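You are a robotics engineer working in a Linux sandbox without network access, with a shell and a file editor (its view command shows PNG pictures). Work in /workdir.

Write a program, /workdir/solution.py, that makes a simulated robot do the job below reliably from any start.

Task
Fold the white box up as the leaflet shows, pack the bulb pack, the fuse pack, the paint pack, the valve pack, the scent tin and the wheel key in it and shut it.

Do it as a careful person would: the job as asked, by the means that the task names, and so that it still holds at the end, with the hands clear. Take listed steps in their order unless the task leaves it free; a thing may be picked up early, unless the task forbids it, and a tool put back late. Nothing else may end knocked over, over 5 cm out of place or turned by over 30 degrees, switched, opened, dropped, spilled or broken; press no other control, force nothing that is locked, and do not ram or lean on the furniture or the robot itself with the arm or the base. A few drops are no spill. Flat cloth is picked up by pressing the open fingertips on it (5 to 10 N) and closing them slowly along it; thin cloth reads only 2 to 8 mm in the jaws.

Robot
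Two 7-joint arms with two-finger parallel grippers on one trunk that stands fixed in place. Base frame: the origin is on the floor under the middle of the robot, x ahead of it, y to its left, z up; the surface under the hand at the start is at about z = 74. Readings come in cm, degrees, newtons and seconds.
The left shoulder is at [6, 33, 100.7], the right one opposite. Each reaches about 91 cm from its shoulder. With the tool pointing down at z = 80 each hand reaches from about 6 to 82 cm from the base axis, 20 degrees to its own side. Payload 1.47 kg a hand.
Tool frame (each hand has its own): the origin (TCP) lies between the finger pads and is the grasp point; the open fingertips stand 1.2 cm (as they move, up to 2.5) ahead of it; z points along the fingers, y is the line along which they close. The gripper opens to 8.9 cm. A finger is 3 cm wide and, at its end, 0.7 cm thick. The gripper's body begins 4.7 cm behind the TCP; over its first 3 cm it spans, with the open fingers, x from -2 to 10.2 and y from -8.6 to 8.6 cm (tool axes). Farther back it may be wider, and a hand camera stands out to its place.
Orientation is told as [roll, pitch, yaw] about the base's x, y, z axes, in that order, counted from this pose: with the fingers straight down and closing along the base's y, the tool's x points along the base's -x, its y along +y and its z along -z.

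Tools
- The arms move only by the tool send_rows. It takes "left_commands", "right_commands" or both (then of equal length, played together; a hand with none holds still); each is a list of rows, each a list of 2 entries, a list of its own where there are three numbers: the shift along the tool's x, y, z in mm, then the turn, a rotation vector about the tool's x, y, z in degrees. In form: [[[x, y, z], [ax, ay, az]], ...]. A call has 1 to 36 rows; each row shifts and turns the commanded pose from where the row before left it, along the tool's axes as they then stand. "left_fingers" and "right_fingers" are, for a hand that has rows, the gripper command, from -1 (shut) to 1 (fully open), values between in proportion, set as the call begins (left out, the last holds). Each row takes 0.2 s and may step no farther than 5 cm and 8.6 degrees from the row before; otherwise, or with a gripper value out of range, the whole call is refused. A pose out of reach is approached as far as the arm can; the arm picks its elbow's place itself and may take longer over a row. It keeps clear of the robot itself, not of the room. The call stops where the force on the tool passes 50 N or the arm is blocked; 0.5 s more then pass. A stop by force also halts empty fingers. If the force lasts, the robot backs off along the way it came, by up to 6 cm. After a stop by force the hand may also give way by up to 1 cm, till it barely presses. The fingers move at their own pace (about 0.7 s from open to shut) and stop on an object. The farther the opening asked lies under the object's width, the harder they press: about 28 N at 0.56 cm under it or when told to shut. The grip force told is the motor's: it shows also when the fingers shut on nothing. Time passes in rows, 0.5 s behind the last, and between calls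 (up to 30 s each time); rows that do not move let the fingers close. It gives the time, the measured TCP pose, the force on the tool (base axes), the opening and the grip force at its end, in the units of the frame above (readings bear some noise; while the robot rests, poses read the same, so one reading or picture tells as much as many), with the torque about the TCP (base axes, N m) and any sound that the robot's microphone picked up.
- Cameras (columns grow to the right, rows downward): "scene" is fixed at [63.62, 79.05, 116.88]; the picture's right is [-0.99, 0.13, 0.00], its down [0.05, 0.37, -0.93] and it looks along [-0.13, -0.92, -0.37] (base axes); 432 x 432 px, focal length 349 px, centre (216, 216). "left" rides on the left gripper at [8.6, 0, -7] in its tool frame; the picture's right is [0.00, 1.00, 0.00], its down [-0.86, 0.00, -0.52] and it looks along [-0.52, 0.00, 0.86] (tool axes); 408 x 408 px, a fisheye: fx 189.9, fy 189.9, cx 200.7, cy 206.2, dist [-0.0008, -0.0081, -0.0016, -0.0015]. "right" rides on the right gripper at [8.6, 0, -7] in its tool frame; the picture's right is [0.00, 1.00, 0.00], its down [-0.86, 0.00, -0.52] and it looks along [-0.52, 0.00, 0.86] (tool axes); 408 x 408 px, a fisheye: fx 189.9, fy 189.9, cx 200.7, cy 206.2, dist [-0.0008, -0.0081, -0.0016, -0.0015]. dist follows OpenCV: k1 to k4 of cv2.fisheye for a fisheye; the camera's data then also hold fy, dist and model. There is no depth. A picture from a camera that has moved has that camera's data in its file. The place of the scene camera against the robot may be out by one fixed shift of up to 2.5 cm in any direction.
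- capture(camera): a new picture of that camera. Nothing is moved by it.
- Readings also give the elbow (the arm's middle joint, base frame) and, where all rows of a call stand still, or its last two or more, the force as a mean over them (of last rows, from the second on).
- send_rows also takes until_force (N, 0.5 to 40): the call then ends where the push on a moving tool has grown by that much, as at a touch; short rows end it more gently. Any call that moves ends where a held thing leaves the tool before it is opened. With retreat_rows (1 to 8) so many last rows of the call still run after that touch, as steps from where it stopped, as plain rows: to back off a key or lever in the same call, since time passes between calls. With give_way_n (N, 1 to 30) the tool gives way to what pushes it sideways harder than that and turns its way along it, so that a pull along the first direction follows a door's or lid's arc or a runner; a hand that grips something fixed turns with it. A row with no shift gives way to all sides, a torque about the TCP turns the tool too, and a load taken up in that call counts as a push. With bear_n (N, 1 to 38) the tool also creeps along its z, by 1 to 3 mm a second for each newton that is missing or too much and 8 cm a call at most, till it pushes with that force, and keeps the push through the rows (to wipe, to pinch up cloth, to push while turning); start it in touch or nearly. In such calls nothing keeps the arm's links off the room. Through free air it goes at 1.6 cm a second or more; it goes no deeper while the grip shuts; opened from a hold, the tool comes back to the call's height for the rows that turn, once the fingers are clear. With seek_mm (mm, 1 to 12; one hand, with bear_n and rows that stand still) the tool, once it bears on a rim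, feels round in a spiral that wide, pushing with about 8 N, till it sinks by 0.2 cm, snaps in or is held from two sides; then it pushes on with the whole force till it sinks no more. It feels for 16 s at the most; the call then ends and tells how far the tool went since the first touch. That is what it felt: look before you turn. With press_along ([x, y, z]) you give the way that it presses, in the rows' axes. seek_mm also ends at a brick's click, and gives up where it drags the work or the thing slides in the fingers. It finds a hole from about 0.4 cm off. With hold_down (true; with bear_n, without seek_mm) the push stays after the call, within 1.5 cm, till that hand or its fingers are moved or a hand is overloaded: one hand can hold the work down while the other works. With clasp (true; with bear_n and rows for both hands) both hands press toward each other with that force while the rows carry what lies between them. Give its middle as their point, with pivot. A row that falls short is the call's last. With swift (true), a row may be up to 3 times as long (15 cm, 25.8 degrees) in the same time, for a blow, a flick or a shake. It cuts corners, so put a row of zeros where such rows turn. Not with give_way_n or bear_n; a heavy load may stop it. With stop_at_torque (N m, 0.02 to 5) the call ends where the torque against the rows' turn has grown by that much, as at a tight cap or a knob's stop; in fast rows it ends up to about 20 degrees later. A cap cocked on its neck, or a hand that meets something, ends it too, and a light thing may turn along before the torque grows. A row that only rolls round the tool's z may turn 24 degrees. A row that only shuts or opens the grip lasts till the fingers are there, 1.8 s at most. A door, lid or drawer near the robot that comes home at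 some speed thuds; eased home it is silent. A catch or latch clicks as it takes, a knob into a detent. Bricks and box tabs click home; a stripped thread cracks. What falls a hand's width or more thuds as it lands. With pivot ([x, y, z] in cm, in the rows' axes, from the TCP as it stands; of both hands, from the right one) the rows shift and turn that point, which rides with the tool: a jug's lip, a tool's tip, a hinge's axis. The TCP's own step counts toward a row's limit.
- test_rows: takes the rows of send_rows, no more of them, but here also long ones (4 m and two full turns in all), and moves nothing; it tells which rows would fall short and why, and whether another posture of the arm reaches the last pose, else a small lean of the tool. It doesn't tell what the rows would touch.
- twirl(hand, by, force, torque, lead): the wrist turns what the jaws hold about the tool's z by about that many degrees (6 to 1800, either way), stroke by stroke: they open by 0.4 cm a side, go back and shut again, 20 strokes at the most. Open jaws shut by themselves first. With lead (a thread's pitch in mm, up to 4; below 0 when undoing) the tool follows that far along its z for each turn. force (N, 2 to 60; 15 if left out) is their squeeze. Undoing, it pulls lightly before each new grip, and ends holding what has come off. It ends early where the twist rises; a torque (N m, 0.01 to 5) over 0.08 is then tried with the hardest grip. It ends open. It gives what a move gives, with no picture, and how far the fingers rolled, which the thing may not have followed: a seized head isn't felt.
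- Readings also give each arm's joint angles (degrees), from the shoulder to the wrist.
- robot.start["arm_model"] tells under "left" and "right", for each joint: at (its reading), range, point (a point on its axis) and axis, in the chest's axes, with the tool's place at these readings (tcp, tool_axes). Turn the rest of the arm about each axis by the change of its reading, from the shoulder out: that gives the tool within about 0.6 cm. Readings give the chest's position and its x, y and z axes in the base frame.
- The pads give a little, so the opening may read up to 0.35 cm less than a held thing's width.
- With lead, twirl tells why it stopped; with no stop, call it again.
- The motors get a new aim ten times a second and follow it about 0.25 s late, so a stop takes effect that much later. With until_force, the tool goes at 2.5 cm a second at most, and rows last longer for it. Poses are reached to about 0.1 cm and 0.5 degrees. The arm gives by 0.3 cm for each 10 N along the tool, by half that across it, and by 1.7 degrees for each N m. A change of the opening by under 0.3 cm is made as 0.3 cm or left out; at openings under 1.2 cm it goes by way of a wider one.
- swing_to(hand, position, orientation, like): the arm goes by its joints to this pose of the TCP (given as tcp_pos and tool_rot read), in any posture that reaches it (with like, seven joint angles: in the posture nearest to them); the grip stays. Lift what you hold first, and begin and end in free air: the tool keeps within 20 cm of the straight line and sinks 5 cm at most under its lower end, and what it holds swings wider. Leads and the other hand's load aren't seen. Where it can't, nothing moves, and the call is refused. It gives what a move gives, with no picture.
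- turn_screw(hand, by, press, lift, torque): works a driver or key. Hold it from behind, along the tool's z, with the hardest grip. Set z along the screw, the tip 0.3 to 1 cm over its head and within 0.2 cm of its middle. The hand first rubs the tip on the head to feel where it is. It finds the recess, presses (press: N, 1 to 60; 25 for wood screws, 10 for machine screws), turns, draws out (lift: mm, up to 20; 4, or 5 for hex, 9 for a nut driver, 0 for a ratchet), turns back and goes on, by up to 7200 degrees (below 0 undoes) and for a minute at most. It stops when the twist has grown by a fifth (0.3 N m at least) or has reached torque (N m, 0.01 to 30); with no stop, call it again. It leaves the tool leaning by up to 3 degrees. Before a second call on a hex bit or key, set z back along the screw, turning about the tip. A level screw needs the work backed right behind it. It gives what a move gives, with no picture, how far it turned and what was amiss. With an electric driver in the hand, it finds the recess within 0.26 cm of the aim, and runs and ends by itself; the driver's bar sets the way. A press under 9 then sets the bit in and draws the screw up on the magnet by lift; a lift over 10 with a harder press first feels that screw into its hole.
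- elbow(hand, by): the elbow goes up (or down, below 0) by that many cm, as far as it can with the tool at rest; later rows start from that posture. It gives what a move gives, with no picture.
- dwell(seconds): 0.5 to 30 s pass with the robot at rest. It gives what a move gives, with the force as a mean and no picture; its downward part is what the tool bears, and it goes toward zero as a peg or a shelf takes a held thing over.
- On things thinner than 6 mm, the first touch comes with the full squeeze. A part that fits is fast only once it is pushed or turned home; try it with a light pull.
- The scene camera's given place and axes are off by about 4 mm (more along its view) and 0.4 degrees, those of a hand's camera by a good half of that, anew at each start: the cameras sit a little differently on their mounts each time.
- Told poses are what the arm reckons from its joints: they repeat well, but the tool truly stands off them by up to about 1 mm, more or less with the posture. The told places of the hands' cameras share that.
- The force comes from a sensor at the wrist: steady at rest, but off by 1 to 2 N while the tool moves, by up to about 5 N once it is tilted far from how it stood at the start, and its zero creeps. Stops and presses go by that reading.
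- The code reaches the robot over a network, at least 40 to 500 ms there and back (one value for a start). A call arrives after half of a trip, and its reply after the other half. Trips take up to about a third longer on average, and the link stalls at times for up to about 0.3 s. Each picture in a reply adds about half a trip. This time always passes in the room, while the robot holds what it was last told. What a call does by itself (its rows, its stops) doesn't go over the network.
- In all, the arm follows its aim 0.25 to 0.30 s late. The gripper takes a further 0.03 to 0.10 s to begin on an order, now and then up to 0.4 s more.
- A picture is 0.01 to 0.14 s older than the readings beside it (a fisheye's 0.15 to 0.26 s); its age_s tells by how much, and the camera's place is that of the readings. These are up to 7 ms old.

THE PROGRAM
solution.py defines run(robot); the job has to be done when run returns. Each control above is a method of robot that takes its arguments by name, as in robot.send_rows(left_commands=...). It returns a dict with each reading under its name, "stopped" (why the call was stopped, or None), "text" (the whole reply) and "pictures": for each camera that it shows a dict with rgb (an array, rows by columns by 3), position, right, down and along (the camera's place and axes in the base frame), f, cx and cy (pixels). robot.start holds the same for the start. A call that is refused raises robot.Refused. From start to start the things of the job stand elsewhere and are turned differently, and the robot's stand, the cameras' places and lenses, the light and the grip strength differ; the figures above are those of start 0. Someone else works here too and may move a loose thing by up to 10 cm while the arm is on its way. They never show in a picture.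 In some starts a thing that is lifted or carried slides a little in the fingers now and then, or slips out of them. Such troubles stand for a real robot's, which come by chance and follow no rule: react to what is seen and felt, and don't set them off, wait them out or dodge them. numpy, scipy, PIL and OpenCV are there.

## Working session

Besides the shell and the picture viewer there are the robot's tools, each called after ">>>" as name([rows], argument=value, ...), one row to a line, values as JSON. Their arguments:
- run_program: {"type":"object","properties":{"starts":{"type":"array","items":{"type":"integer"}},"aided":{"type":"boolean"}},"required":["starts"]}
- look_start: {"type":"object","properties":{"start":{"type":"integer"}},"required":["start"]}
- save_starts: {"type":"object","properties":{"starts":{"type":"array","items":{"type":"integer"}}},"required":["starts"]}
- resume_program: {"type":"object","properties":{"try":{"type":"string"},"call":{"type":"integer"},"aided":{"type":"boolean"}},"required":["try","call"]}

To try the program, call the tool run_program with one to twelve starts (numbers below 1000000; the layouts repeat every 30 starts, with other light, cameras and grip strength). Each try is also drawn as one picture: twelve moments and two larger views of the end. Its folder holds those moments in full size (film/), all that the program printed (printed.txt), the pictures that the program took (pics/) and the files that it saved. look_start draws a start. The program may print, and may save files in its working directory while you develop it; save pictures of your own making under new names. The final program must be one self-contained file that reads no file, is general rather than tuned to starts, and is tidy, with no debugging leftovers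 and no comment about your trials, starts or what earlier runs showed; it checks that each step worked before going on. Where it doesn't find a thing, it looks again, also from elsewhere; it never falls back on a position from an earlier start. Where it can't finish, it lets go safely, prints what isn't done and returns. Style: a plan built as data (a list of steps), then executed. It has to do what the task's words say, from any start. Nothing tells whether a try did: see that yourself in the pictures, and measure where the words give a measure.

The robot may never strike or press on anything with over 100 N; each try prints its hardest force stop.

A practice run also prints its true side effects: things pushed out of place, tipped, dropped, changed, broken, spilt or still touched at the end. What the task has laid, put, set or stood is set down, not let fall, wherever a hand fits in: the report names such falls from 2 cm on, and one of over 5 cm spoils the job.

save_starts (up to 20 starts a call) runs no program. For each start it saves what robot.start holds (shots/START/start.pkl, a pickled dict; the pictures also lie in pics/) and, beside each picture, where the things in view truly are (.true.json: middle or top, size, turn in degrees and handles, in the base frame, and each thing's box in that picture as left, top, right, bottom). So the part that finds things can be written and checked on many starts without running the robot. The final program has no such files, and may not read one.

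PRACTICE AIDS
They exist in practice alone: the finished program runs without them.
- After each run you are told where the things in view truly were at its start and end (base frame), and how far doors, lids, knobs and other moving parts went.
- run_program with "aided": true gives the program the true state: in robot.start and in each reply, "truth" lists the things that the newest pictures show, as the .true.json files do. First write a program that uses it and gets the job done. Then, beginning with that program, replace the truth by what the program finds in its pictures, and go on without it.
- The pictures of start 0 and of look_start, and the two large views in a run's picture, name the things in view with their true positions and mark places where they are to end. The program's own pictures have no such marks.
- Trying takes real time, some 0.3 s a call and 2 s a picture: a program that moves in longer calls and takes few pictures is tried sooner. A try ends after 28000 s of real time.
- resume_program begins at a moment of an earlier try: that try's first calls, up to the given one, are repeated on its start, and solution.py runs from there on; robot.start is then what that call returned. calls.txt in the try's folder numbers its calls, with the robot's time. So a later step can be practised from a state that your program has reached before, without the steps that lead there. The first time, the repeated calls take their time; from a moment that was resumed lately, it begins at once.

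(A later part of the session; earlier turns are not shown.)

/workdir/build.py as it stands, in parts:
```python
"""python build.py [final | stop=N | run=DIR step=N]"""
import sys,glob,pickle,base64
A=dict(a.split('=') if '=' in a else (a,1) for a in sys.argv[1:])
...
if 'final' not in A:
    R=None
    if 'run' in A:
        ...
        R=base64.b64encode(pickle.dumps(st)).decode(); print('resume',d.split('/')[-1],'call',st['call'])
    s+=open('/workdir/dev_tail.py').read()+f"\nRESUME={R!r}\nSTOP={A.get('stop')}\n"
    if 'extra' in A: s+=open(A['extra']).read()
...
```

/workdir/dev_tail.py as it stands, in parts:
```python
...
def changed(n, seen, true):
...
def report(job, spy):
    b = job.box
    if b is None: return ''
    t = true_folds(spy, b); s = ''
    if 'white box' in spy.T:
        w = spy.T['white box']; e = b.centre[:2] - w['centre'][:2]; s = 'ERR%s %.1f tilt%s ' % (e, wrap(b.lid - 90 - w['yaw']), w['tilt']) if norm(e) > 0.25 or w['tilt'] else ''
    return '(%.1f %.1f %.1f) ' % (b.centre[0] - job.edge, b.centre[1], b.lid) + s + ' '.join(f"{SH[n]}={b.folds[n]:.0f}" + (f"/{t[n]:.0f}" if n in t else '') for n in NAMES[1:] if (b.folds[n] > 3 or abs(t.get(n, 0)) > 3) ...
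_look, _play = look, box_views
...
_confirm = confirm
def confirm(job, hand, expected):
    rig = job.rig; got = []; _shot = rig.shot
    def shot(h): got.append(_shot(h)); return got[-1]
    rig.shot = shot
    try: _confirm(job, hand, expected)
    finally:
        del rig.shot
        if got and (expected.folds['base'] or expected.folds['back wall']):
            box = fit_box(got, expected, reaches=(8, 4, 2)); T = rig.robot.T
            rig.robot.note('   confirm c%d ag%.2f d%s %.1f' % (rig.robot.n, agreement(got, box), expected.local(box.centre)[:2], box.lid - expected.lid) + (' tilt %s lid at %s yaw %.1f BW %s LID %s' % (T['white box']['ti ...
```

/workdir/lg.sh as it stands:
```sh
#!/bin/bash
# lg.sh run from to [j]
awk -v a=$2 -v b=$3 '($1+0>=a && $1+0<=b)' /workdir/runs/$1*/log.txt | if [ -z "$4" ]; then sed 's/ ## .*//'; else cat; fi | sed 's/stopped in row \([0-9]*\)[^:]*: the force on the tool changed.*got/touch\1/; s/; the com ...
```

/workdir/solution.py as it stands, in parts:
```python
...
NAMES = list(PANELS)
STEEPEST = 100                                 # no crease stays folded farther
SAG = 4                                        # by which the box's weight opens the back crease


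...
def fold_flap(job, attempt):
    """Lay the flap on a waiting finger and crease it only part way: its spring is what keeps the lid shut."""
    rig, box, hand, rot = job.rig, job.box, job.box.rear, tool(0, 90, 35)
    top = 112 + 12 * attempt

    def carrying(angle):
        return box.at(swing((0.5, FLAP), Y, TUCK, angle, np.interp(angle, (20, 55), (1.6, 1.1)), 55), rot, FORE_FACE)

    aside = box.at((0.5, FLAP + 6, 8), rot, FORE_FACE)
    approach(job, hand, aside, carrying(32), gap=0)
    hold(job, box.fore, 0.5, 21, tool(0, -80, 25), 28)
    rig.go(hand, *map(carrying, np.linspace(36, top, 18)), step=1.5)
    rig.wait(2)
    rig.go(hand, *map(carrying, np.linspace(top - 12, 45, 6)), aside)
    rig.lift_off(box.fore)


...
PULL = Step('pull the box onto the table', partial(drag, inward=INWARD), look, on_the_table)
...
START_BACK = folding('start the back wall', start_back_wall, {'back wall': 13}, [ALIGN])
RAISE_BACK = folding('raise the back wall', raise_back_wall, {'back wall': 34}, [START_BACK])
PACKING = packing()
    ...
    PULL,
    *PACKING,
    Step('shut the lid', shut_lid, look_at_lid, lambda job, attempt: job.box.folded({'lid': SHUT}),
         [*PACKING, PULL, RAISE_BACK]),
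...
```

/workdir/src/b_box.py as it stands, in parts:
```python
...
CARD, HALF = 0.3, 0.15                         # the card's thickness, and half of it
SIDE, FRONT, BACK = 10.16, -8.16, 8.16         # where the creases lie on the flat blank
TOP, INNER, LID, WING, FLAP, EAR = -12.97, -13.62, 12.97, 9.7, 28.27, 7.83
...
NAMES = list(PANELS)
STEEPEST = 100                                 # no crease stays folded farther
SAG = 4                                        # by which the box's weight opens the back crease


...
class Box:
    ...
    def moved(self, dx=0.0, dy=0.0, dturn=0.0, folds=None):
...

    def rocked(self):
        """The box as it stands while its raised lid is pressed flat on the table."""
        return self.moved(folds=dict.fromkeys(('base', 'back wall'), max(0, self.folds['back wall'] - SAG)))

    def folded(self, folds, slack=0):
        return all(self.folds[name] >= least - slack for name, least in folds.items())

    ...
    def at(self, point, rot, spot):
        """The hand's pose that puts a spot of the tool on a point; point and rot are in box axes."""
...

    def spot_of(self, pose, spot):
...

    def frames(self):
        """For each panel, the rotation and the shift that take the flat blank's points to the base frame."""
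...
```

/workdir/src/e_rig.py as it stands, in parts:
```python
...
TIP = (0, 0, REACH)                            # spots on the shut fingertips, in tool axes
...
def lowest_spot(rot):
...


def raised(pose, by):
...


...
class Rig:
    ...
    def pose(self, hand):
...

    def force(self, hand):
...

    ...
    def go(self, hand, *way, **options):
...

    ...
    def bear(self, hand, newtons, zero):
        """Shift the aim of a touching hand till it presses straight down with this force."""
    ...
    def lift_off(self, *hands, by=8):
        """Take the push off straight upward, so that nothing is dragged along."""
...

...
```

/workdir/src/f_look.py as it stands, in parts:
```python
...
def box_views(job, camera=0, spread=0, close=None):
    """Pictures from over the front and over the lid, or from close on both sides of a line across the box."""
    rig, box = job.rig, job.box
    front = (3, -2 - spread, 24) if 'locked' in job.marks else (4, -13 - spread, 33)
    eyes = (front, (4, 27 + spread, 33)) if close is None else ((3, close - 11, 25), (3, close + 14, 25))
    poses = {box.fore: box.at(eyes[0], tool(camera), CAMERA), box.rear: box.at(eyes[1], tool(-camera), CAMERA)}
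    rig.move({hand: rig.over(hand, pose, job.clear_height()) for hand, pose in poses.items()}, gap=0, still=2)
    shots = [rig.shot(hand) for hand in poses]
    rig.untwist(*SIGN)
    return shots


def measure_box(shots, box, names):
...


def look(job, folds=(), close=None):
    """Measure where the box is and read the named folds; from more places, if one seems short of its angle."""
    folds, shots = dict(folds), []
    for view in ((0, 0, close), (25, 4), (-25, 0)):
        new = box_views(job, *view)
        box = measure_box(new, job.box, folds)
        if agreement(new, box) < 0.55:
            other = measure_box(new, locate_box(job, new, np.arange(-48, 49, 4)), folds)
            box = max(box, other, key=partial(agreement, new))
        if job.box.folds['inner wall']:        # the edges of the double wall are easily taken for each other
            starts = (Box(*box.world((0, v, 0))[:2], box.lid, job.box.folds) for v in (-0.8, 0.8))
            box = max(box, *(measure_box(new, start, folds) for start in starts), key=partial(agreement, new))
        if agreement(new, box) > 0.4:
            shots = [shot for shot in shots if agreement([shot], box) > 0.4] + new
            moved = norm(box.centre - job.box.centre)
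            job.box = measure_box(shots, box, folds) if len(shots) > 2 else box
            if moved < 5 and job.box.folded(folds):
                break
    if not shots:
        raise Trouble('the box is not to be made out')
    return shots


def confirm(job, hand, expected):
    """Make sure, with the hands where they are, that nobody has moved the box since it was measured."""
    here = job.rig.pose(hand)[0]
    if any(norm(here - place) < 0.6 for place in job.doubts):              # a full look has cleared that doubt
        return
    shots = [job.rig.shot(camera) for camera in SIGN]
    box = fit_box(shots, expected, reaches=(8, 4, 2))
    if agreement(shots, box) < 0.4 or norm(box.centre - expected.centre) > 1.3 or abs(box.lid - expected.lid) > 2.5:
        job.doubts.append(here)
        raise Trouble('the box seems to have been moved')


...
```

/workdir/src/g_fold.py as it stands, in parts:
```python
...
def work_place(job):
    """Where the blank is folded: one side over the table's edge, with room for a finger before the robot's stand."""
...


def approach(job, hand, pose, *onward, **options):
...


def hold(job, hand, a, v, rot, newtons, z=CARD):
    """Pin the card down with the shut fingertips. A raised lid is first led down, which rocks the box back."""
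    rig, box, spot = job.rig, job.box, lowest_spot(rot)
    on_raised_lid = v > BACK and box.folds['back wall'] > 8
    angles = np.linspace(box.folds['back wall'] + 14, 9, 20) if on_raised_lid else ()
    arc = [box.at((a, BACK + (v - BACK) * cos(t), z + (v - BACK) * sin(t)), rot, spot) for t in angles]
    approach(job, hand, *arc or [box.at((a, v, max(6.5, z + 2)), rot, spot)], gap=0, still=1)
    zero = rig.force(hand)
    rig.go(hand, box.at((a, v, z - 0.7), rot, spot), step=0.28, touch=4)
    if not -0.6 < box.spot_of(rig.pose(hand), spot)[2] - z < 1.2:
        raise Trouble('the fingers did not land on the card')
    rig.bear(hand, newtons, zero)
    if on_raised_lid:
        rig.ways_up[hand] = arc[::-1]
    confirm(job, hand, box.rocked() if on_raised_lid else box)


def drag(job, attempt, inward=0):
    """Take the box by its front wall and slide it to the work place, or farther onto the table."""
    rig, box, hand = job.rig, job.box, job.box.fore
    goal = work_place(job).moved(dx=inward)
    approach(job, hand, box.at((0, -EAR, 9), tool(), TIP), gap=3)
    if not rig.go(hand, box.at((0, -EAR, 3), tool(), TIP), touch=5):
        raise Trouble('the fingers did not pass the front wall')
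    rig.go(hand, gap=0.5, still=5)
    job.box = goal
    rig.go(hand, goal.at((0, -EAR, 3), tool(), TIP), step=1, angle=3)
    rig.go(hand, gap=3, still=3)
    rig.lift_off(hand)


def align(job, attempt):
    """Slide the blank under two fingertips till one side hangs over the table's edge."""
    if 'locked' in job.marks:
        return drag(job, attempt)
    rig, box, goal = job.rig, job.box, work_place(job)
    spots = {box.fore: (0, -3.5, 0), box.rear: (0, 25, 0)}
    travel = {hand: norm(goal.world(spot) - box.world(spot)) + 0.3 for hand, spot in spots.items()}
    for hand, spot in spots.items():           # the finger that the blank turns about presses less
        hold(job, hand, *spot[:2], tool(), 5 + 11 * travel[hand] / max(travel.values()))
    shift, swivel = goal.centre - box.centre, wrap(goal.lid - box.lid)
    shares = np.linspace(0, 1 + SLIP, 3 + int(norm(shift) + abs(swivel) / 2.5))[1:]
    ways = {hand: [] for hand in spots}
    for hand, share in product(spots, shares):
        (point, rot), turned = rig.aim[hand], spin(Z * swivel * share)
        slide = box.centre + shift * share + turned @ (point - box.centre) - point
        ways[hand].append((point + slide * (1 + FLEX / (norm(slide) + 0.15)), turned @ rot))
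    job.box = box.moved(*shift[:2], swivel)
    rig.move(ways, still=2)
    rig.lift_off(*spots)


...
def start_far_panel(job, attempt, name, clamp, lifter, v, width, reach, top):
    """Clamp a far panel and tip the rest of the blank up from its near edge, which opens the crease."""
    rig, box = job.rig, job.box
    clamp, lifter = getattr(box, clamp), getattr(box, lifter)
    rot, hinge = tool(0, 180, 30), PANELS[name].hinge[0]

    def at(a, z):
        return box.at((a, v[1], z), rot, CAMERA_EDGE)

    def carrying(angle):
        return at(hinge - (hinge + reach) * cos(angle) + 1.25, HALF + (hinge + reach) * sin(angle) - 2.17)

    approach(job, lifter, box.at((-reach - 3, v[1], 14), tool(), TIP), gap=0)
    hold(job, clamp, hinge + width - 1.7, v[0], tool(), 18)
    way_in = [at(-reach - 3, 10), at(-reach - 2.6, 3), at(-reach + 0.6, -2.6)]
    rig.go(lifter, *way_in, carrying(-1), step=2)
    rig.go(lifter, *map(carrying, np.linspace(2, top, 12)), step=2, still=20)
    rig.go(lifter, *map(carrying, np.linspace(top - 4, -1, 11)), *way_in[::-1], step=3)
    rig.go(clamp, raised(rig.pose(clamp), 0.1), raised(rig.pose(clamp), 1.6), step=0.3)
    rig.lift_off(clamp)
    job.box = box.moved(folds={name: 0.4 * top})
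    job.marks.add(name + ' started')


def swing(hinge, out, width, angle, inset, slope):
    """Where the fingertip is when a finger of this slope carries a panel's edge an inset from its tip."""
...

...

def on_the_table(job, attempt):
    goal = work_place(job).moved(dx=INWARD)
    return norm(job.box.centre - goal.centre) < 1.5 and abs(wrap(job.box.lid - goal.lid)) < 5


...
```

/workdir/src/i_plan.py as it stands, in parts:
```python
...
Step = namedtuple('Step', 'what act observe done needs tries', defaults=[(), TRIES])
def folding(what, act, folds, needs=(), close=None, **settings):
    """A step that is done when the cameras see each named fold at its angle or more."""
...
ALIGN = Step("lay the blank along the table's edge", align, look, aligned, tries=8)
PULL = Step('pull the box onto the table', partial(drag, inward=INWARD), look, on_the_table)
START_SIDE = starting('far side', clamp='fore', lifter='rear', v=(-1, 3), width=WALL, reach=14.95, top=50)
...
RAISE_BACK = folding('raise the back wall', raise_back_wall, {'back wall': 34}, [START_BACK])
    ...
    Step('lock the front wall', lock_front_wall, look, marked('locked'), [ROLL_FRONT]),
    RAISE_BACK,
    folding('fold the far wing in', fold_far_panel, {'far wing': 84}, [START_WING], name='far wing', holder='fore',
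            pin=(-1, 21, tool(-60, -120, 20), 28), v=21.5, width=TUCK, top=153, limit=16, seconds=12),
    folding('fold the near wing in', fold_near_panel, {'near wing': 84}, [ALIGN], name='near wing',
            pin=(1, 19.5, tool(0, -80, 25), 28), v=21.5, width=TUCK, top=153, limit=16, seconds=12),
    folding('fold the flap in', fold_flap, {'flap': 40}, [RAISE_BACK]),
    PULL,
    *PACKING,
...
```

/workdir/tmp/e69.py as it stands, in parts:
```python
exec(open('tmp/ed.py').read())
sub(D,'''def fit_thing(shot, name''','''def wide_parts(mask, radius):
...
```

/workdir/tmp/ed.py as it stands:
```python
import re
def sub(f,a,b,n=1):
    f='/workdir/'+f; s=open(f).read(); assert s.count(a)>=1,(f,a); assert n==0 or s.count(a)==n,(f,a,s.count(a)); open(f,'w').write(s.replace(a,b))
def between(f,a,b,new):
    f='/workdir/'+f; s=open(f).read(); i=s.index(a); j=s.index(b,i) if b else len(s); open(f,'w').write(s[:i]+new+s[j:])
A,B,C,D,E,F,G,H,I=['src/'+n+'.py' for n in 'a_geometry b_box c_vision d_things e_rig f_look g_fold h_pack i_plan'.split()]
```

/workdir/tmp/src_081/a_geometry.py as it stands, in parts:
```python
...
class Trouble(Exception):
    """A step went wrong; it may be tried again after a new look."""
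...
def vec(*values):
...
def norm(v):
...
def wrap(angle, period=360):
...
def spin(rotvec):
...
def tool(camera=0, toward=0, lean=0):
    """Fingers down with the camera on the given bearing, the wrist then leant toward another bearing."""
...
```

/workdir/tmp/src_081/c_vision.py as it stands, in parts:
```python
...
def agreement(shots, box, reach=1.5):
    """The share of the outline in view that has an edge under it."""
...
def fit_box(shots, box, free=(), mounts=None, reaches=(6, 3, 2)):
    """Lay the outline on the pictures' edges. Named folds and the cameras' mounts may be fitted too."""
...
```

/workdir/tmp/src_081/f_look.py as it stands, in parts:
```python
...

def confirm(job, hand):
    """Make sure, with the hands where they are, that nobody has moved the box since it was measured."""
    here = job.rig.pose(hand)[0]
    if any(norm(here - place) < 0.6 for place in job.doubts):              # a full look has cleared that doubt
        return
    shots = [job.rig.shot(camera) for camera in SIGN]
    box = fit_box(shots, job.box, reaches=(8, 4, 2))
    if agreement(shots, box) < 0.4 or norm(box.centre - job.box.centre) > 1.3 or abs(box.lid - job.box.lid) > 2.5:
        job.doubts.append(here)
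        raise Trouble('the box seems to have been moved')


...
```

```bash
cd /workdir && cat runs/082*/notes.txt | cut -c1-220; ./lg.sh 082 38 81 | cut -c1-200
```

```text
[11 c9 t504] lay the blank along  ag0.61 (6.0 -9.0 89.9) FW=90/89 WT=90/89 IW=90/90 fS=90/89 fFE=90/90 fBE=81 nS=90/89 nFE=90/90 nBE=80/83
[11 c28 t547] start the back wall ag0.58 (6.0 -9.1 89.8) BW=24/24
   confirm c35 ag0.64 d[ 0.09 -0.12] 0.2 tilt 0 lid at [-0.16 19.71  5.2 ] yaw 0.2 BW 23.8 LID -0.4
[11 c45 t594] raise the back wall ag0.61 (6.0 -9.1 89.8) ERR[ 0.19 -0.23] -0.2 tilt0 BW=40 fBE=84
   confirm c52 ag0.76 d[-0.07  0.24] -0.4 tilt 36 lid at [-0.25 20.92  0.1 ] yaw 0.2 BW 35.9 LID -0.0
  TROUBLE (look) at 68: the box is not to be made out
[12 c68 t652] start the far wing ag0.08 (6.0 -9.1 89.8) ERR[ 0.19 -1.93] 0.8 tilt36 fW=22
  TROUBLE (look) at 79: the box is not to be made out
[12 c79 t669] start the far wing ag0.07 (6.0 -9.1 89.8) ERR[ 0.19 -1.93] 0.8 tilt36 
FAILED at 12 fold the far wing in
38 t=581 l p[42.44, -0.6, 96.27] F[-0.1, 0.2, -0.6] g0.0/23.1 | r p[41.49, -6.26, 76.57] F[-0.1, -0.4, 27.5] g0.0/22.6 
39 t=584 l* p[42.47, 26.24, 88.8] F[-0.3, -0.8, -0.2] g0.0/22.3 | r p[41.49, -6.26, 76.57] F[-0.1, -0.3, 27.4] g0.0/22.4 
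40 t=586 l p[42.49, 26.24, 88.8] F[-0.1, -0.4, -0.1] g0.0/22.1 | r* p[41.46, -6.28, 84.52] F[0.0, -0.4, -0.3] g0.0/23.4 
41 t=590 l* p[37.76, 17.85, 99.86] F[-0.3, -0.6, 0.1] g0.0/22.8 | r* p[36.85, -11.09, 90.94] F[0.3, 0.0, -0.3] g0.0/22.7 
42 capture {'camera': 'right'}
43 capture {'camera': 'left'}
44 t=592 l p[37.76, 17.85, 99.85] F[-0.1, -0.4, 0.2] g0.0/23.2 | r* p[36.74, -11.12, 105.0] F[0.0, -0.2, -0.4] g0.0/23.1 
45 t=594 l p[37.77, 17.85, 99.87] F[-0.3, -0.4, 0.2] g0.0/22.3 | r p[45.91, -21.93, 104.98] F[0.0, -0.1, -0.1] g0.0/22.8 
46 t=600 l p[37.77, 17.85, 99.86] F[-0.5, -0.2, 0.5] g0.0/22.5 | r* p[25.9, 10.84, 90.55] F[0.0, -0.1, -0.3] g0.0/22.8 
47 t=607 l* p[54.31, 12.82, 78.82] F[-0.4, -0.1, 0.5] g0.0/22.6 | r p[25.91, 10.83, 90.56] F[0.2, -0.2, -0.2] g0.0/23.0 
48 t=610 l* p[54.26, 12.95, 76.78] F[-0.2, -0.1, 1.0] g0.0/22.1 | r p[25.91, 10.84, 90.57] F[0.1, -0.3, -0.1] g0.0/22.5 touch11
49 t=611 l* p[54.25, 12.96, 76.75] F[-2.0, 0.4, 14.9] g0.0/21.8 | r p[25.89, 10.83, 90.57] F[0.1, -0.3, -0.3] g0.0/23.0 
50 t=612 l* p[54.25, 12.96, 76.74] F[-2.3, 1.7, 18.4] g0.0/22.2 | r p[25.88, 10.83, 90.58] F[0.2, -0.3, -0.4] g0.0/22.6 
51 capture {'camera': 'left'}
52 capture {'camera': 'right'}
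53 t=616 l p[54.25, 12.96, 76.74] F[-2.2, 1.7, 18.5] g0.0/22.2 | r* p[27.51, 10.83, 73.03] F[-1.3, 0.5, 0.0] g0.0/21.8 
54 t=623 l p[54.36, 12.93, 76.84] F[0.0, -0.2, 18.0] g0.0/22.7 | r* p[37.17, 10.79, 92.29] F[-0.5, -0.4, 0.0] g0.0/21.8 
55 t=627 l p[54.28, 12.91, 76.77] F[-1.4, -0.3, 17.6] g0.0/22.5 | r* p[23.27, 10.81, 85.45] F[0.1, -0.2, -0.3] g0.0/23.1 
56 t=630 l* p[54.28, 12.96, 78.27] F[-0.1, -0.5, 0.1] g0.0/22.8 | r p[23.3, 10.83, 85.42] F[-0.1, -0.3, -0.2] g0.0/22.3 
57 t=635 l* p[54.34, 7.05, 87.96] F[-0.6, -0.2, 0.0] g0.0/22.5 | r p[23.3, 10.83, 85.53] F[-0.1, -0.2, -0.2] g0.0/23.1 
58 t=638 l* p[37.91, 17.97, 99.94] F[-0.3, -0.4, 0.5] g0.0/22.8 | r* p[36.84, -11.16, 91.01] F[0.2, -0.2, 0.0] g0.0/22.6 
59 capture {'camera': 'right'}
60 capture {'camera': 'left'}
61 t=643 l* p[38.77, 25.58, 99.95] F[-0.4, 0.0, 0.3] g0.0/23.0 | r* p[37.59, -18.83, 91.01] F[0.0, 0.0, 0.2] g0.0/23.2 
62 capture {'camera': 'right'}
63 capture {'camera': 'left'}
64 t=649 l* p[38.7, 14.34, 99.93] F[-0.8, -0.2, 0.3] g0.0/22.7 | r* p[37.63, -7.58, 91.0] F[0.3, -0.1, -0.1] g0.0/22.7 
65 capture {'camera': 'right'}
66 capture {'camera': 'left'}
67 t=650 l* p[38.71, 14.32, 104.9] F[-0.6, -0.2, 0.2] g0.0/23.5 | r p[37.64, -7.57, 91.01] F[0.1, -0.1, -0.1] g0.0/22.5 
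68 t=652 l p[46.04, 21.99, 104.95] F[-0.3, -0.1, 0.4] g0.0/22.2 | r p[37.63, -7.55, 91.02] F[0.1, 0.1, -0.1] g0.0/22.9 
69 t=654 l* p[46.0, 21.94, 104.96] F[-0.3, -0.1, 0.5] g0.0/22.8 | r p[37.63, -7.55, 91.02] F[0.3, 0.0, -0.2] g0.0/22.2 
70 t=656 l p[45.99, 21.94, 104.96] F[-0.3, -0.1, 0.4] g0.0/22.3 | r* p[37.63, -7.58, 95.74] F[0.1, -0.2, -0.4] g0.0/23.0 
71 t=659 l* p[37.84, 17.93, 100.06] F[-0.4, -0.2, 0.4] g0.0/22.8 | r* p[36.81, -11.25, 90.96] F[0.1, -0.2, 0.1] g0.0/22.6 
72 capture {'camera': 'right'}
73 capture {'camera': 'left'}
74 t=664 l* p[38.64, 25.55, 100.03] F[-0.7, 0.0, 0.3] g0.0/22.6 | r* p[37.58, -18.83, 90.98] F[0.0, -0.3, -0.1] g0.0/22.4 
75 capture {'camera': 'right'}
76 capture {'camera': 'left'}
77 t=669 l* p[38.62, 14.22, 100.03] F[-0.4, -0.1, 0.7] g0.0/22.5 | r* p[37.64, -7.56, 91.05] F[0.3, -0.2, 0.0] g0.0/23.0 
78 capture {'camera': 'right'}
79 capture {'camera': 'left'}
80 t=672 l* p[38.62, 14.22, 100.03] F[-0.4, -0.1, 0.6] g0.0/23.0 | r p[37.64, -7.57, 91.05] F[0.0, -0.1, 0.1] g0.0/22.6 
81 t=674 l p[38.63, 14.22, 100.03] F[-0.4, 0.0, 0.8] g0.0/22.8 | r* p[37.62, -7.59, 95.77] F[0.1, -0.1, -0.2] g0.0/22.4 
```

View /workdir/runs/082_start78/film.png

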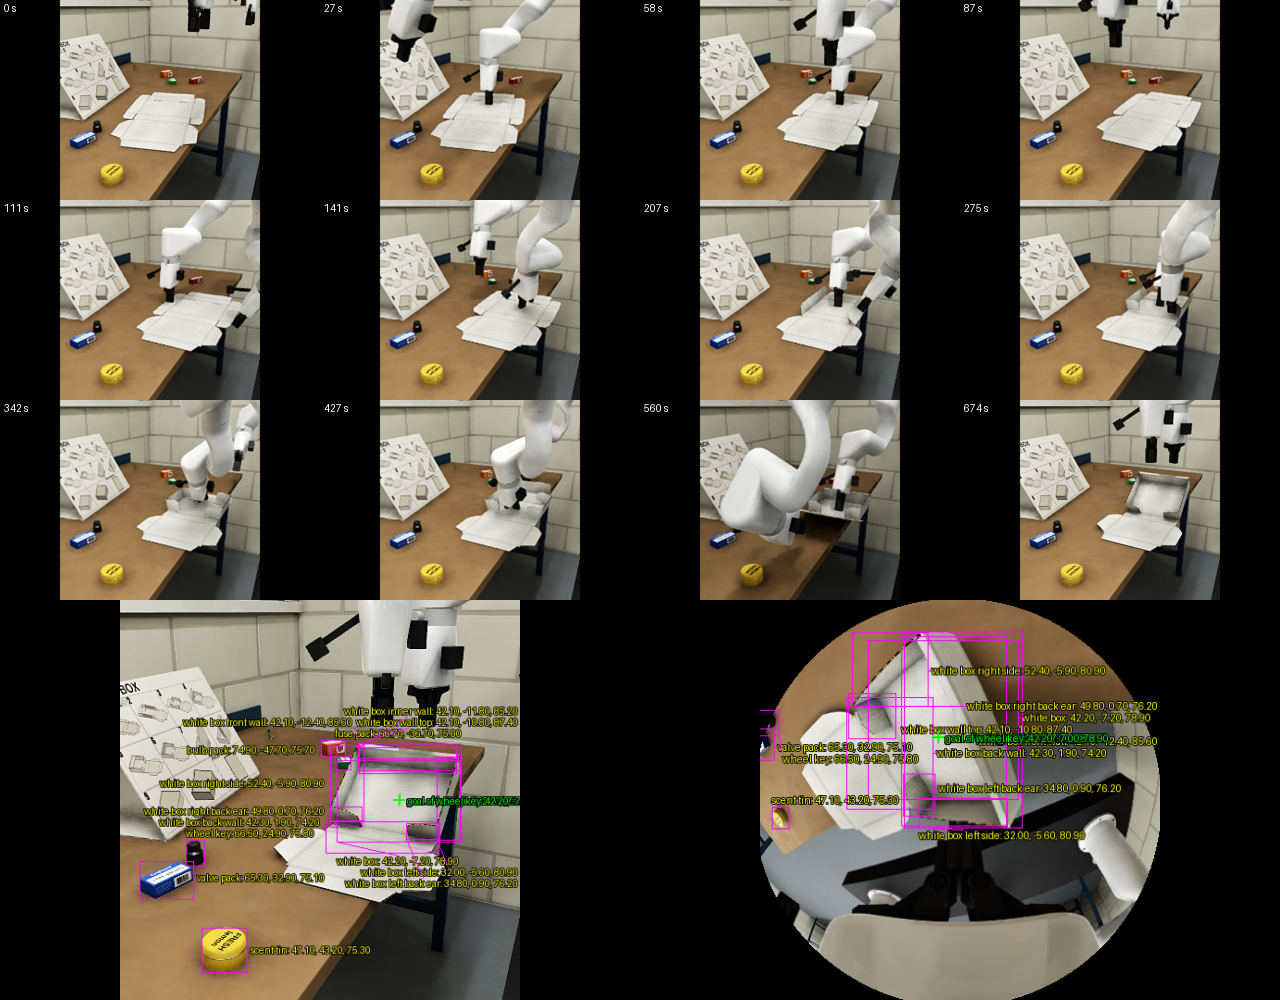

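```bash
cd /workdir && cp tmp/src_081/e_rig.py src/e_rig.py && python - <<'E'
exec(open('tmp/ed.py').read())
between(B,"    def rocked(","    def folded(",'''    def rocked(self):
        """With its back wall creased, the box stands on its base or on its lid; this is the other of the two."""
        return self.moved(folds={'base': 0 if self.folds['base'] else self.folds['back wall']})

''')
sub(B,"SAG = 4                                        # by which the box's weight opens the back crease\n","")
sub(F,"def confirm(job, hand, expected):","def confirm(job, hand):")
sub(F,'''    box = fit_box(shots, expected, reaches=(8, 4, 2))
    if agreement(shots, box) < 0.4 or norm(box.centre - expected.centre) > 1.3 or abs(box.lid - expected.lid) > 2.5:''','''    box = fit_box(shots, job.box, reaches=(8, 4, 2))
    if agreement(shots, box) < 0.4 or norm(box.centre - job.box.centre) > 1.3 or abs(box.lid - job.box.lid) > 2.5:''')
sub(F,"    front = (3, -2 - spread, 24) if 'locked' in job.marks else (4, -13 - spread, 33)","    front = (3, -2 - spread, 24) if 'locked' in job.marks and not box.folds['base'] else (4, -13 - spread, 33)")
sub(F,'''        box = measure_box(new, job.box, folds)
        if agreement''','''        box = measure_box(new, job.box, folds)
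        if job.box.folds['back wall'] > 25 and not job.packed:
            box = max(box, measure_box(new, job.box.rocked(), folds), key=partial(agreement, new))
        if agreement''')
between(G,"def hold(","def align(",'''def hold(job, hand, a, v, rot, newtons, z=CARD):
    """Pin the card down with the shut fingertips. A raised lid is led down first, which rocks the box onto it."""
    rig, box, spot = job.rig, job.box, lowest_spot(rot)
    way = [(a, v, max(6.5, z + 2))]
    if v > BACK and box.folds['back wall'] > 8 and not box.folds['base']:
        way = [swing((a, BACK), Y, v - BACK, t, 0, 0) for t in np.linspace(box.folds['back wall'] + 14, 10, 20)]
    approach(job, hand, *(box.at(point, rot, spot) for point in way), gap=0, still=1)
    job.box = box.rocked() if len(way) > 1 else box
    zero = rig.force(hand)
    rig.go(hand, box.at((a, v, z - 0.7), rot, spot), step=0.28, touch=4)
    if not -0.6 < box.spot_of(rig.pose(hand), spot)[2] - z < 1.2:
        raise Trouble('the fingers did not land on the card')
    rig.bear(hand, newtons, zero)
    confirm(job, hand)


def drag(job, attempt, inward=0):
    """Take the box by its front wall, stand it on its base and slide it to the work place or farther in."""
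    rig, box, hand = job.rig, job.box, job.box.fore
    tilt, goal = box.folds['base'], work_place(job).moved(dx=inward, folds={'base': 0})

    def astride(place, z, angle):
        rock = spin(-X * angle)
        return place.at(Y * BACK + rock @ vec(0, -EAR - BACK, z), rock @ tool(), TIP)

    approach(job, hand, astride(box, 9, tilt), gap=3)
    if not rig.go(hand, astride(box, 3, tilt), touch=5):
        raise Trouble('the fingers did not pass the front wall')
    rig.go(hand, gap=0.5, still=5)
    job.box = goal
    rig.go(hand, *(astride(box, 3, t) for t in np.arange(tilt, 2, -3)), astride(goal, 3, tilt / 18), step=1, angle=3)
    rig.go(hand, gap=3, still=3)
    rig.lift_off(hand)


''')
sub(G,'''raised(rig.pose(clamp), 1.6), step=0.3)
    rig.lift_off(clamp)
    job.box = box.moved(''','''raised(rig.pose(clamp), 1.6), step=0.3)
    job.box = job.box.moved(''')
sub(G,"    return norm(job.box.centre - goal.centre) < 1.5 and abs(wrap(job.box.lid - goal.lid)) < 5","    return upright(job) and norm(job.box.centre - goal.centre) < 1.5 and abs(wrap(job.box.lid - goal.lid)) < 5")
sub(G,"def on_the_table(","def upright(job, attempt=0):\n    return not job.box.folds['base']\n\n\ndef on_the_table(")
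sub(I,"    folding('fold the flap in', fold_flap, {'flap': 40}, [RAISE_BACK]),\n","")
sub(I,"    RAISE_BACK,\n    folding('fold the far wing in'","    RAISE_BACK,\n    folding('fold the flap in', fold_flap, {'flap': 40}, [STAND, RAISE_BACK]),\n    folding('fold the far wing in'")
sub(I,"PULL = Step(","STAND = Step('stand the box on its base', drag, look, upright)\nPULL = Step(")
sub('dev_tail.py',"def confirm(job, hand, expected):\n    rig = job.rig;","def confirm(job, hand):\n    expected = job.box; rig = job.rig;")
sub('dev_tail.py',"try: _confirm(job, hand, expected)","try: _confirm(job, hand)")
sub('dev_tail.py',"for n in NAMES[1:] if (b.folds[n] > 3 or abs(t.get(n, 0)) > 3) and changed(n, b.folds[n], t.get(n)))","for n in NAMES if ((b.folds[n] > 3 or abs(t.get(n, 0)) > 3) and changed(n, b.folds[n], t.get(n))) or (n in ('base', 'back wall') and b.folds['base']))")
sub('dev_tail.py',"e = b.centre[:2] - w['centre'][:2];","e = (b.frames()[0][0] @ vec(0, 0, HALF) + b.frames()[1][0])[:2] - w['centre'][:2];")
E
python build.py run=076_start78 step=11 stop=16
```

```text
resume 076_start78 call 219
```

>>> resume_program(try="076_start78", call=219, aided=true)

```text
start 78: the program ran to its end; ended at 852 s after 153 calls; force stops 0; side effects: none; picture: runs/083_start78/film.png
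truly, at the start (base frame, cm): white box middle [54.1, -3.3, 74.1], turned 14.0 degrees; bulb pack middle [74.9, -47.7, 75.7], turned 57.0 degrees; white box inside top [54.0, -3.1, 74.3], turned 14.0 degrees; fuse pack middle [66.7, -36.7, 75.0], turned -55.0 degrees; paint pack middle [55.4, -43.6, 75.3], turned -116.0 degrees; valve pack middle [65.3, 32.9, 75.1], turned -101.0 degrees; scent tin middle [47.1, 43.2, 75.3], turned 88.0 degrees; wheel key middle [66.5, 24.9, 75.8], turned -158.0 degrees; white box left lid wing middle [37.7, 14.2, 74.1], turned to 0.0 degrees (shut 90.0, open 0.0); white box left back ear middle [39.3, 3.8, 74.1], turned to 0.0 degrees (shut 90.0, open 0.0); white box lid middle [49.0, 16.7, 74.1], turned to 0.0 degrees (shut 90.0, open 0.0); white box back wall middle [51.5, 7.0, 74.1], turned to -0.0 degrees (shut 90.0, open 0.0); white box lid flap middle [46.6, 26.0, 74.1], turned to 0.0 degrees (shut 90.0, open 0.0); white box left side middle [41.9, -6.4, 74.1], turned to 0.0 degrees (shut 90.0, open 0.0); white box right lid wing middle [60.1, 19.9, 74.1], turned to 0.0 degrees (shut 90.0, open 0.0); white box right back ear middle [63.6, 10.0, 74.1], turned to 0.0 degrees (shut 90.0, open 0.0)
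truly, at the end (base frame, cm): white box middle [47.7, -9.0, 74.1], turned 0.0 degrees; bulb pack middle [74.9, -47.7, 75.7], turned 57.0 degrees; white box inside top [47.7, -8.9, 74.3], turned 0.0 degrees; fuse pack middle [66.7, -36.7, 75.0], turned -55.0 degrees; paint pack middle [55.4, -43.6, 75.3], turned -116.0 degrees; valve pack middle [65.3, 32.9, 75.1], turned -101.0 degrees; scent tin middle [47.1, 43.2, 75.3], turned 88.0 degrees; wheel key middle [66.5, 24.9, 75.8], turned -158.0 degrees; white box lid flap middle [47.7, 15.3, 87.6], turned to 64.2 degrees (shut 90.0, open 0.0); white box wall top middle [47.7, -16.9, 79.0], turned to 88.1 degrees (shut 90.0, open 0.0); white box left side middle [37.5, -9.0, 76.6], turned to 89.1 degrees (shut 90.0, open 0.0); white box inner wall middle [47.7, -16.5, 76.6], turned to 91.1 degrees (shut 90.0, open 0.0); white box front wall middle [47.7, -17.2, 76.6], turned to 89.4 degrees (shut 90.0, open 0.0); white box left back ear middle [40.2, -0.9, 76.6], turned to 84.3 degrees (shut 90.0, open 0.0); white box right front ear middle [54.9, -16.9, 76.6], turned to 89.6 degrees (shut 90.0, open 0.0); white box left lid wing middle [38.0, 8.6, 83.0], turned to 90.2 degrees (shut 90.0, open 0.0)
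truly, parts that move: white box left lid wing turns from 90 (shut) to 0 (open) degrees: 0 at the start, 0 to 150.9 on the way, 90.2 at the end; white box left back ear turns from 90 (shut) to 0 (open) degrees: 0 at the start, 0 to 89.5 on the way, 84.3 at the end; white box lid turns from 90 (shut) to 0 (open) degrees: 0 at the start, -1.4 to 9.5 on the way, -0 at the end; white box back wall turns from 90 (shut) to 0 (open) degrees: -0 at the start, -0 to 89.1 on the way, 34.9 at the end; white box lid flap turns from 90 (shut) to 0 (open) degrees: 0 at the start, 0 to 116.7 on the way, 64.2 at the end; white box left side turns from 90 (shut) to 0 (open) degrees: 0 at the start, 0 to 89.3 on the way, 89.1 at the end; white box right lid wing turns from 90 (shut) to 0 (open) degrees: 0 at the start, 0 to 157.2 on the way, 94 at the end; white box right back ear turns from 90 (shut) to 0 (open) degrees: 0 at the start, 0 to 89.5 on the way, 84.3 at the end
ALL DONE t=852 troubles 1
```

```bash
cd /workdir && cat runs/083*/notes.txt | cut -c1-220
```

```text
[11 c9 t504] lay the blank along  ag0.62 (6.0 -9.0 89.9) FW=90/89 WT=90/89 IW=90/90 fS=90/89 fFE=90/90 fBE=80 nS=90/89 nFE=90 nBE=80/83
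[11 c26 t543] start the back wall ag0.57 (5.9 -9.1 89.8) ERR[ 0.24 -0.18] -0.2 tilt0 BW=24/24
   confirm c33 ag0.63 d[ 0.1  -0.15] 0.3 tilt 0 lid at [-0.19 19.68  5.2 ] yaw 0.2 BW 23.9 LID -0.3
[11 c43 t590] raise the back wall ag0.62 (5.9 -9.1 89.9) ERR[ 0.24 -0.15] -0.1 tilt0 BW=41/41 fBE=84
   confirm c51 ag0.39 d[ 0.24 -0.48] 0.3 tilt 35 lid at [-0.19 20.15  0.1 ] yaw 0.1 BW 34.9 LID 0.0
  TROUBLE at 51: the box seems to have been moved
[12 c64 t634] fold the flap in ag0.72 (6.1 -9.7 90.2) ERR[ 0.21 -0.07] 0.2 tilt35 B=34 BW=35 FL=11/17 fBE=85/84 nBE=88/84
[12 c75 t658] stand the box on its ag0.59 (6.1 -9.1 89.8) ERR[ 0.26 -0.16] -0.2 tilt0 BW=35/35 nBE=84/84
[12 c88 t691] fold the flap in ag0.66 (6.0 -9.4 89.6) ERR[ 0.2  -0.07] -0.4 tilt35 B=35 BW=35 FL=63/64 nBE=88
   confirm c95 ag0.68 d[-0.07  0.04] -0.1 tilt 35 lid at [-0.14 20.7   0.1 ] yaw 0.4 BW 34.9 LID -0.0
[13 c102 t729] start the far wing ag0.65 (6.0 -9.4 89.2) ERR[ 0.17 -0.09] 0.2 tilt35 B=34 BW=35 fW=16
   confirm c109 ag0.76 d[-0.03  0.01] -0.3 tilt 35 lid at [-0.16 20.7   0.1 ] yaw -0.2 BW 34.9 LID 0.0
[13 c122 t778] fold the far wing in ag0.66 (5.9 -9.4 89.3) ERR[ 0.15 -0.05] 0.3 tilt35 B=34 BW=35 fW=94/94 nBE=92
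   confirm c129 ag0.66 d[-0.08 -0.14] -0.4 tilt 35 lid at [-0.1  20.67  0.1 ] yaw -0.3 BW 34.9 LID 0.0
[14 c144 t832] fold the near wing i ag0.62 (5.9 -9.5 89.1) ERR[ 0.17 -0.11] 0.1 tilt35 B=35 BW=34 nW=87/90
[15 c153 t852] pull the box onto th ag0.61 (11.5 -9.2 90.0) ERR[ 0.17 -0.23] -0.0 tilt0 nBE=84/84 nW=84/90
ALL DONE
```

```bash
cd /workdir && sed -n 1,30p lk.py | cut -c1-200; cat runs/081_start104/printed.txt; ls runs/081_start104/pics | sed -n 1,6p; cat runs/081_start104/pics/$(ls runs/081_start104/pics | grep json | sed -n 8p) | tr -d ' \n' | cut -c1-500; echo; grep -h "confirm\|moved" runs/07[246]*/notes.txt | wc -l; grep -B1 -A2 "moved" runs/07[46]*/notes.txt | cut -c6-170 | head -40
```

```text
exec(open('/workdir/vt.py').read())
import glob,re
def looks(run):
    d=glob.glob('/workdir/runs/'+run+'*')[0]; D=pickle.load(open(d+'/dev.pkl','rb'))
    caps=[int(l.split()[0]) for l in open(d+'/log.txt') if ' capture ' in l]
    pics=sorted([f for f in glob.glob(d+'/pics/*.png') if not f.split('/')[-1].startswith('000_')],key=lambda f:int(f.split('/')[-1].split('_')[0]))
    P=dict(zip(caps,pics)) if len(caps)==len(pics) else dict(zip(caps,pics[-len(caps):]))
    for l in D['looks']:
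        c=[k for k in caps if k<=l['call']]
        l['pics']=[P[k] for k in (c[-2:] if 'caps' not in l else l['caps'])]
        l['shots']=lambda l=l:[shot(p,0,l['mounts']['left' if 'left' in p.split('/')[-1] else 'right']) for p in l['pics']]
    return D['looks'],P
While trying to raise the back wall: the box seems to have been moved.
The box is folded, packed and shut.
000_left.json
000_left.png
000_right.json
000_right.png
000_scene.json
000_scene.png
{"position":[43.58,29.54,93.95],"right":[0.1167,-0.9932,-0.0077],"down":[-0.8506,-0.104,0.5154],"along":[-0.5127,-0.0536,-0.8568],"f":189.9,"cx":200.7,"cy":206.2,"fy":189.9,"dist":[-0.0008,-0.0081,-0.0016,-0.0015],"model":"fisheye","age_s":0.243}

3
076_start79/notes.txt-[14 c376 t810] start the back wall ag0.57 (6.2 -9.9 89.4) ERR[-0.   -0.82] -0.6 tilt0 WT=90/88 IW=90/91 BW=22/20 FL=54/57 fBE=74 fW=99 nBE=68/8
076_start79/notes.txt:  TROUBLE at 382: the box seems to have been moved
076_start79/notes.txt-[14 c399 t851] raise the back wall ag0.59 (6.2 -9.2 89.6) FL=58/57 fBE=78/80 fW=95/93 nBE=78/82
076_start79/notes.txt-[14 c417 t900] raise the back wall ag0.64 (6.1 -9.2 89.6) BW=42 fBE=83 nBE=84/85 nW=88/90
```

```bash
cd /workdir && python - <<'E'
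exec(open('tmp/ed.py').read())
sub(B,"        return self.moved(folds={'base': 0 if self.folds['base'] else self.folds['back wall']})","        crease = min(self.folds['back wall'], SPRUNG)\n        return self.moved(folds={'base': 0 if self.folds['base'] else crease, 'back wall': crease})")
sub(B,"STEEPEST = 100                                 # no crease stays folded farther\n","STEEPEST = 100                                 # no crease stays folded farther\nSPRUNG = 35                                    # the back crease keeps no more once the box's weight has hung on it\n")
sub(G,"    top = 112 + 12 * attempt\n","    top = 106 + 12 * attempt\n")
sub(G,"    hold(job, box.fore, 0.5, 21, tool(0, -80, 25), 28)\n","    job.box = box.moved(folds={'flap': max(25, box.folds['flap'])})\n    hold(job, box.fore, 0.5, 21, tool(0, -80, 25), 28)\n")
sub(I,"{'back wall': 34}, [START_BACK])","{'back wall': 38}, [STAND, START_BACK])")
sub(I,"{'flap': 40}, [STAND, RAISE_BACK]),","{'flap': 40}, [STAND]),")
sub(I,"    PULL,\n    *PACKING,","    PULL,\n    RAISE_BACK,\n    *PACKING,")
E
python build.py; grep -n "def under_lid" -A4 solution.py
```

```text
1203:def under_lid(box, angle, rot, spot, inset):
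1204-    """The pose in which a finger carries the flat back wall and lid at this angle."""
1205-    width = FLAP - BACK + (TUCK if box.folds['flap'] < 20 else 0)
1206-    return box.at(swing((0, BACK), Y, width, angle, inset, np.degrees(np.arcsin(-rot[2, 2]))), rot, spot)
1207-
```

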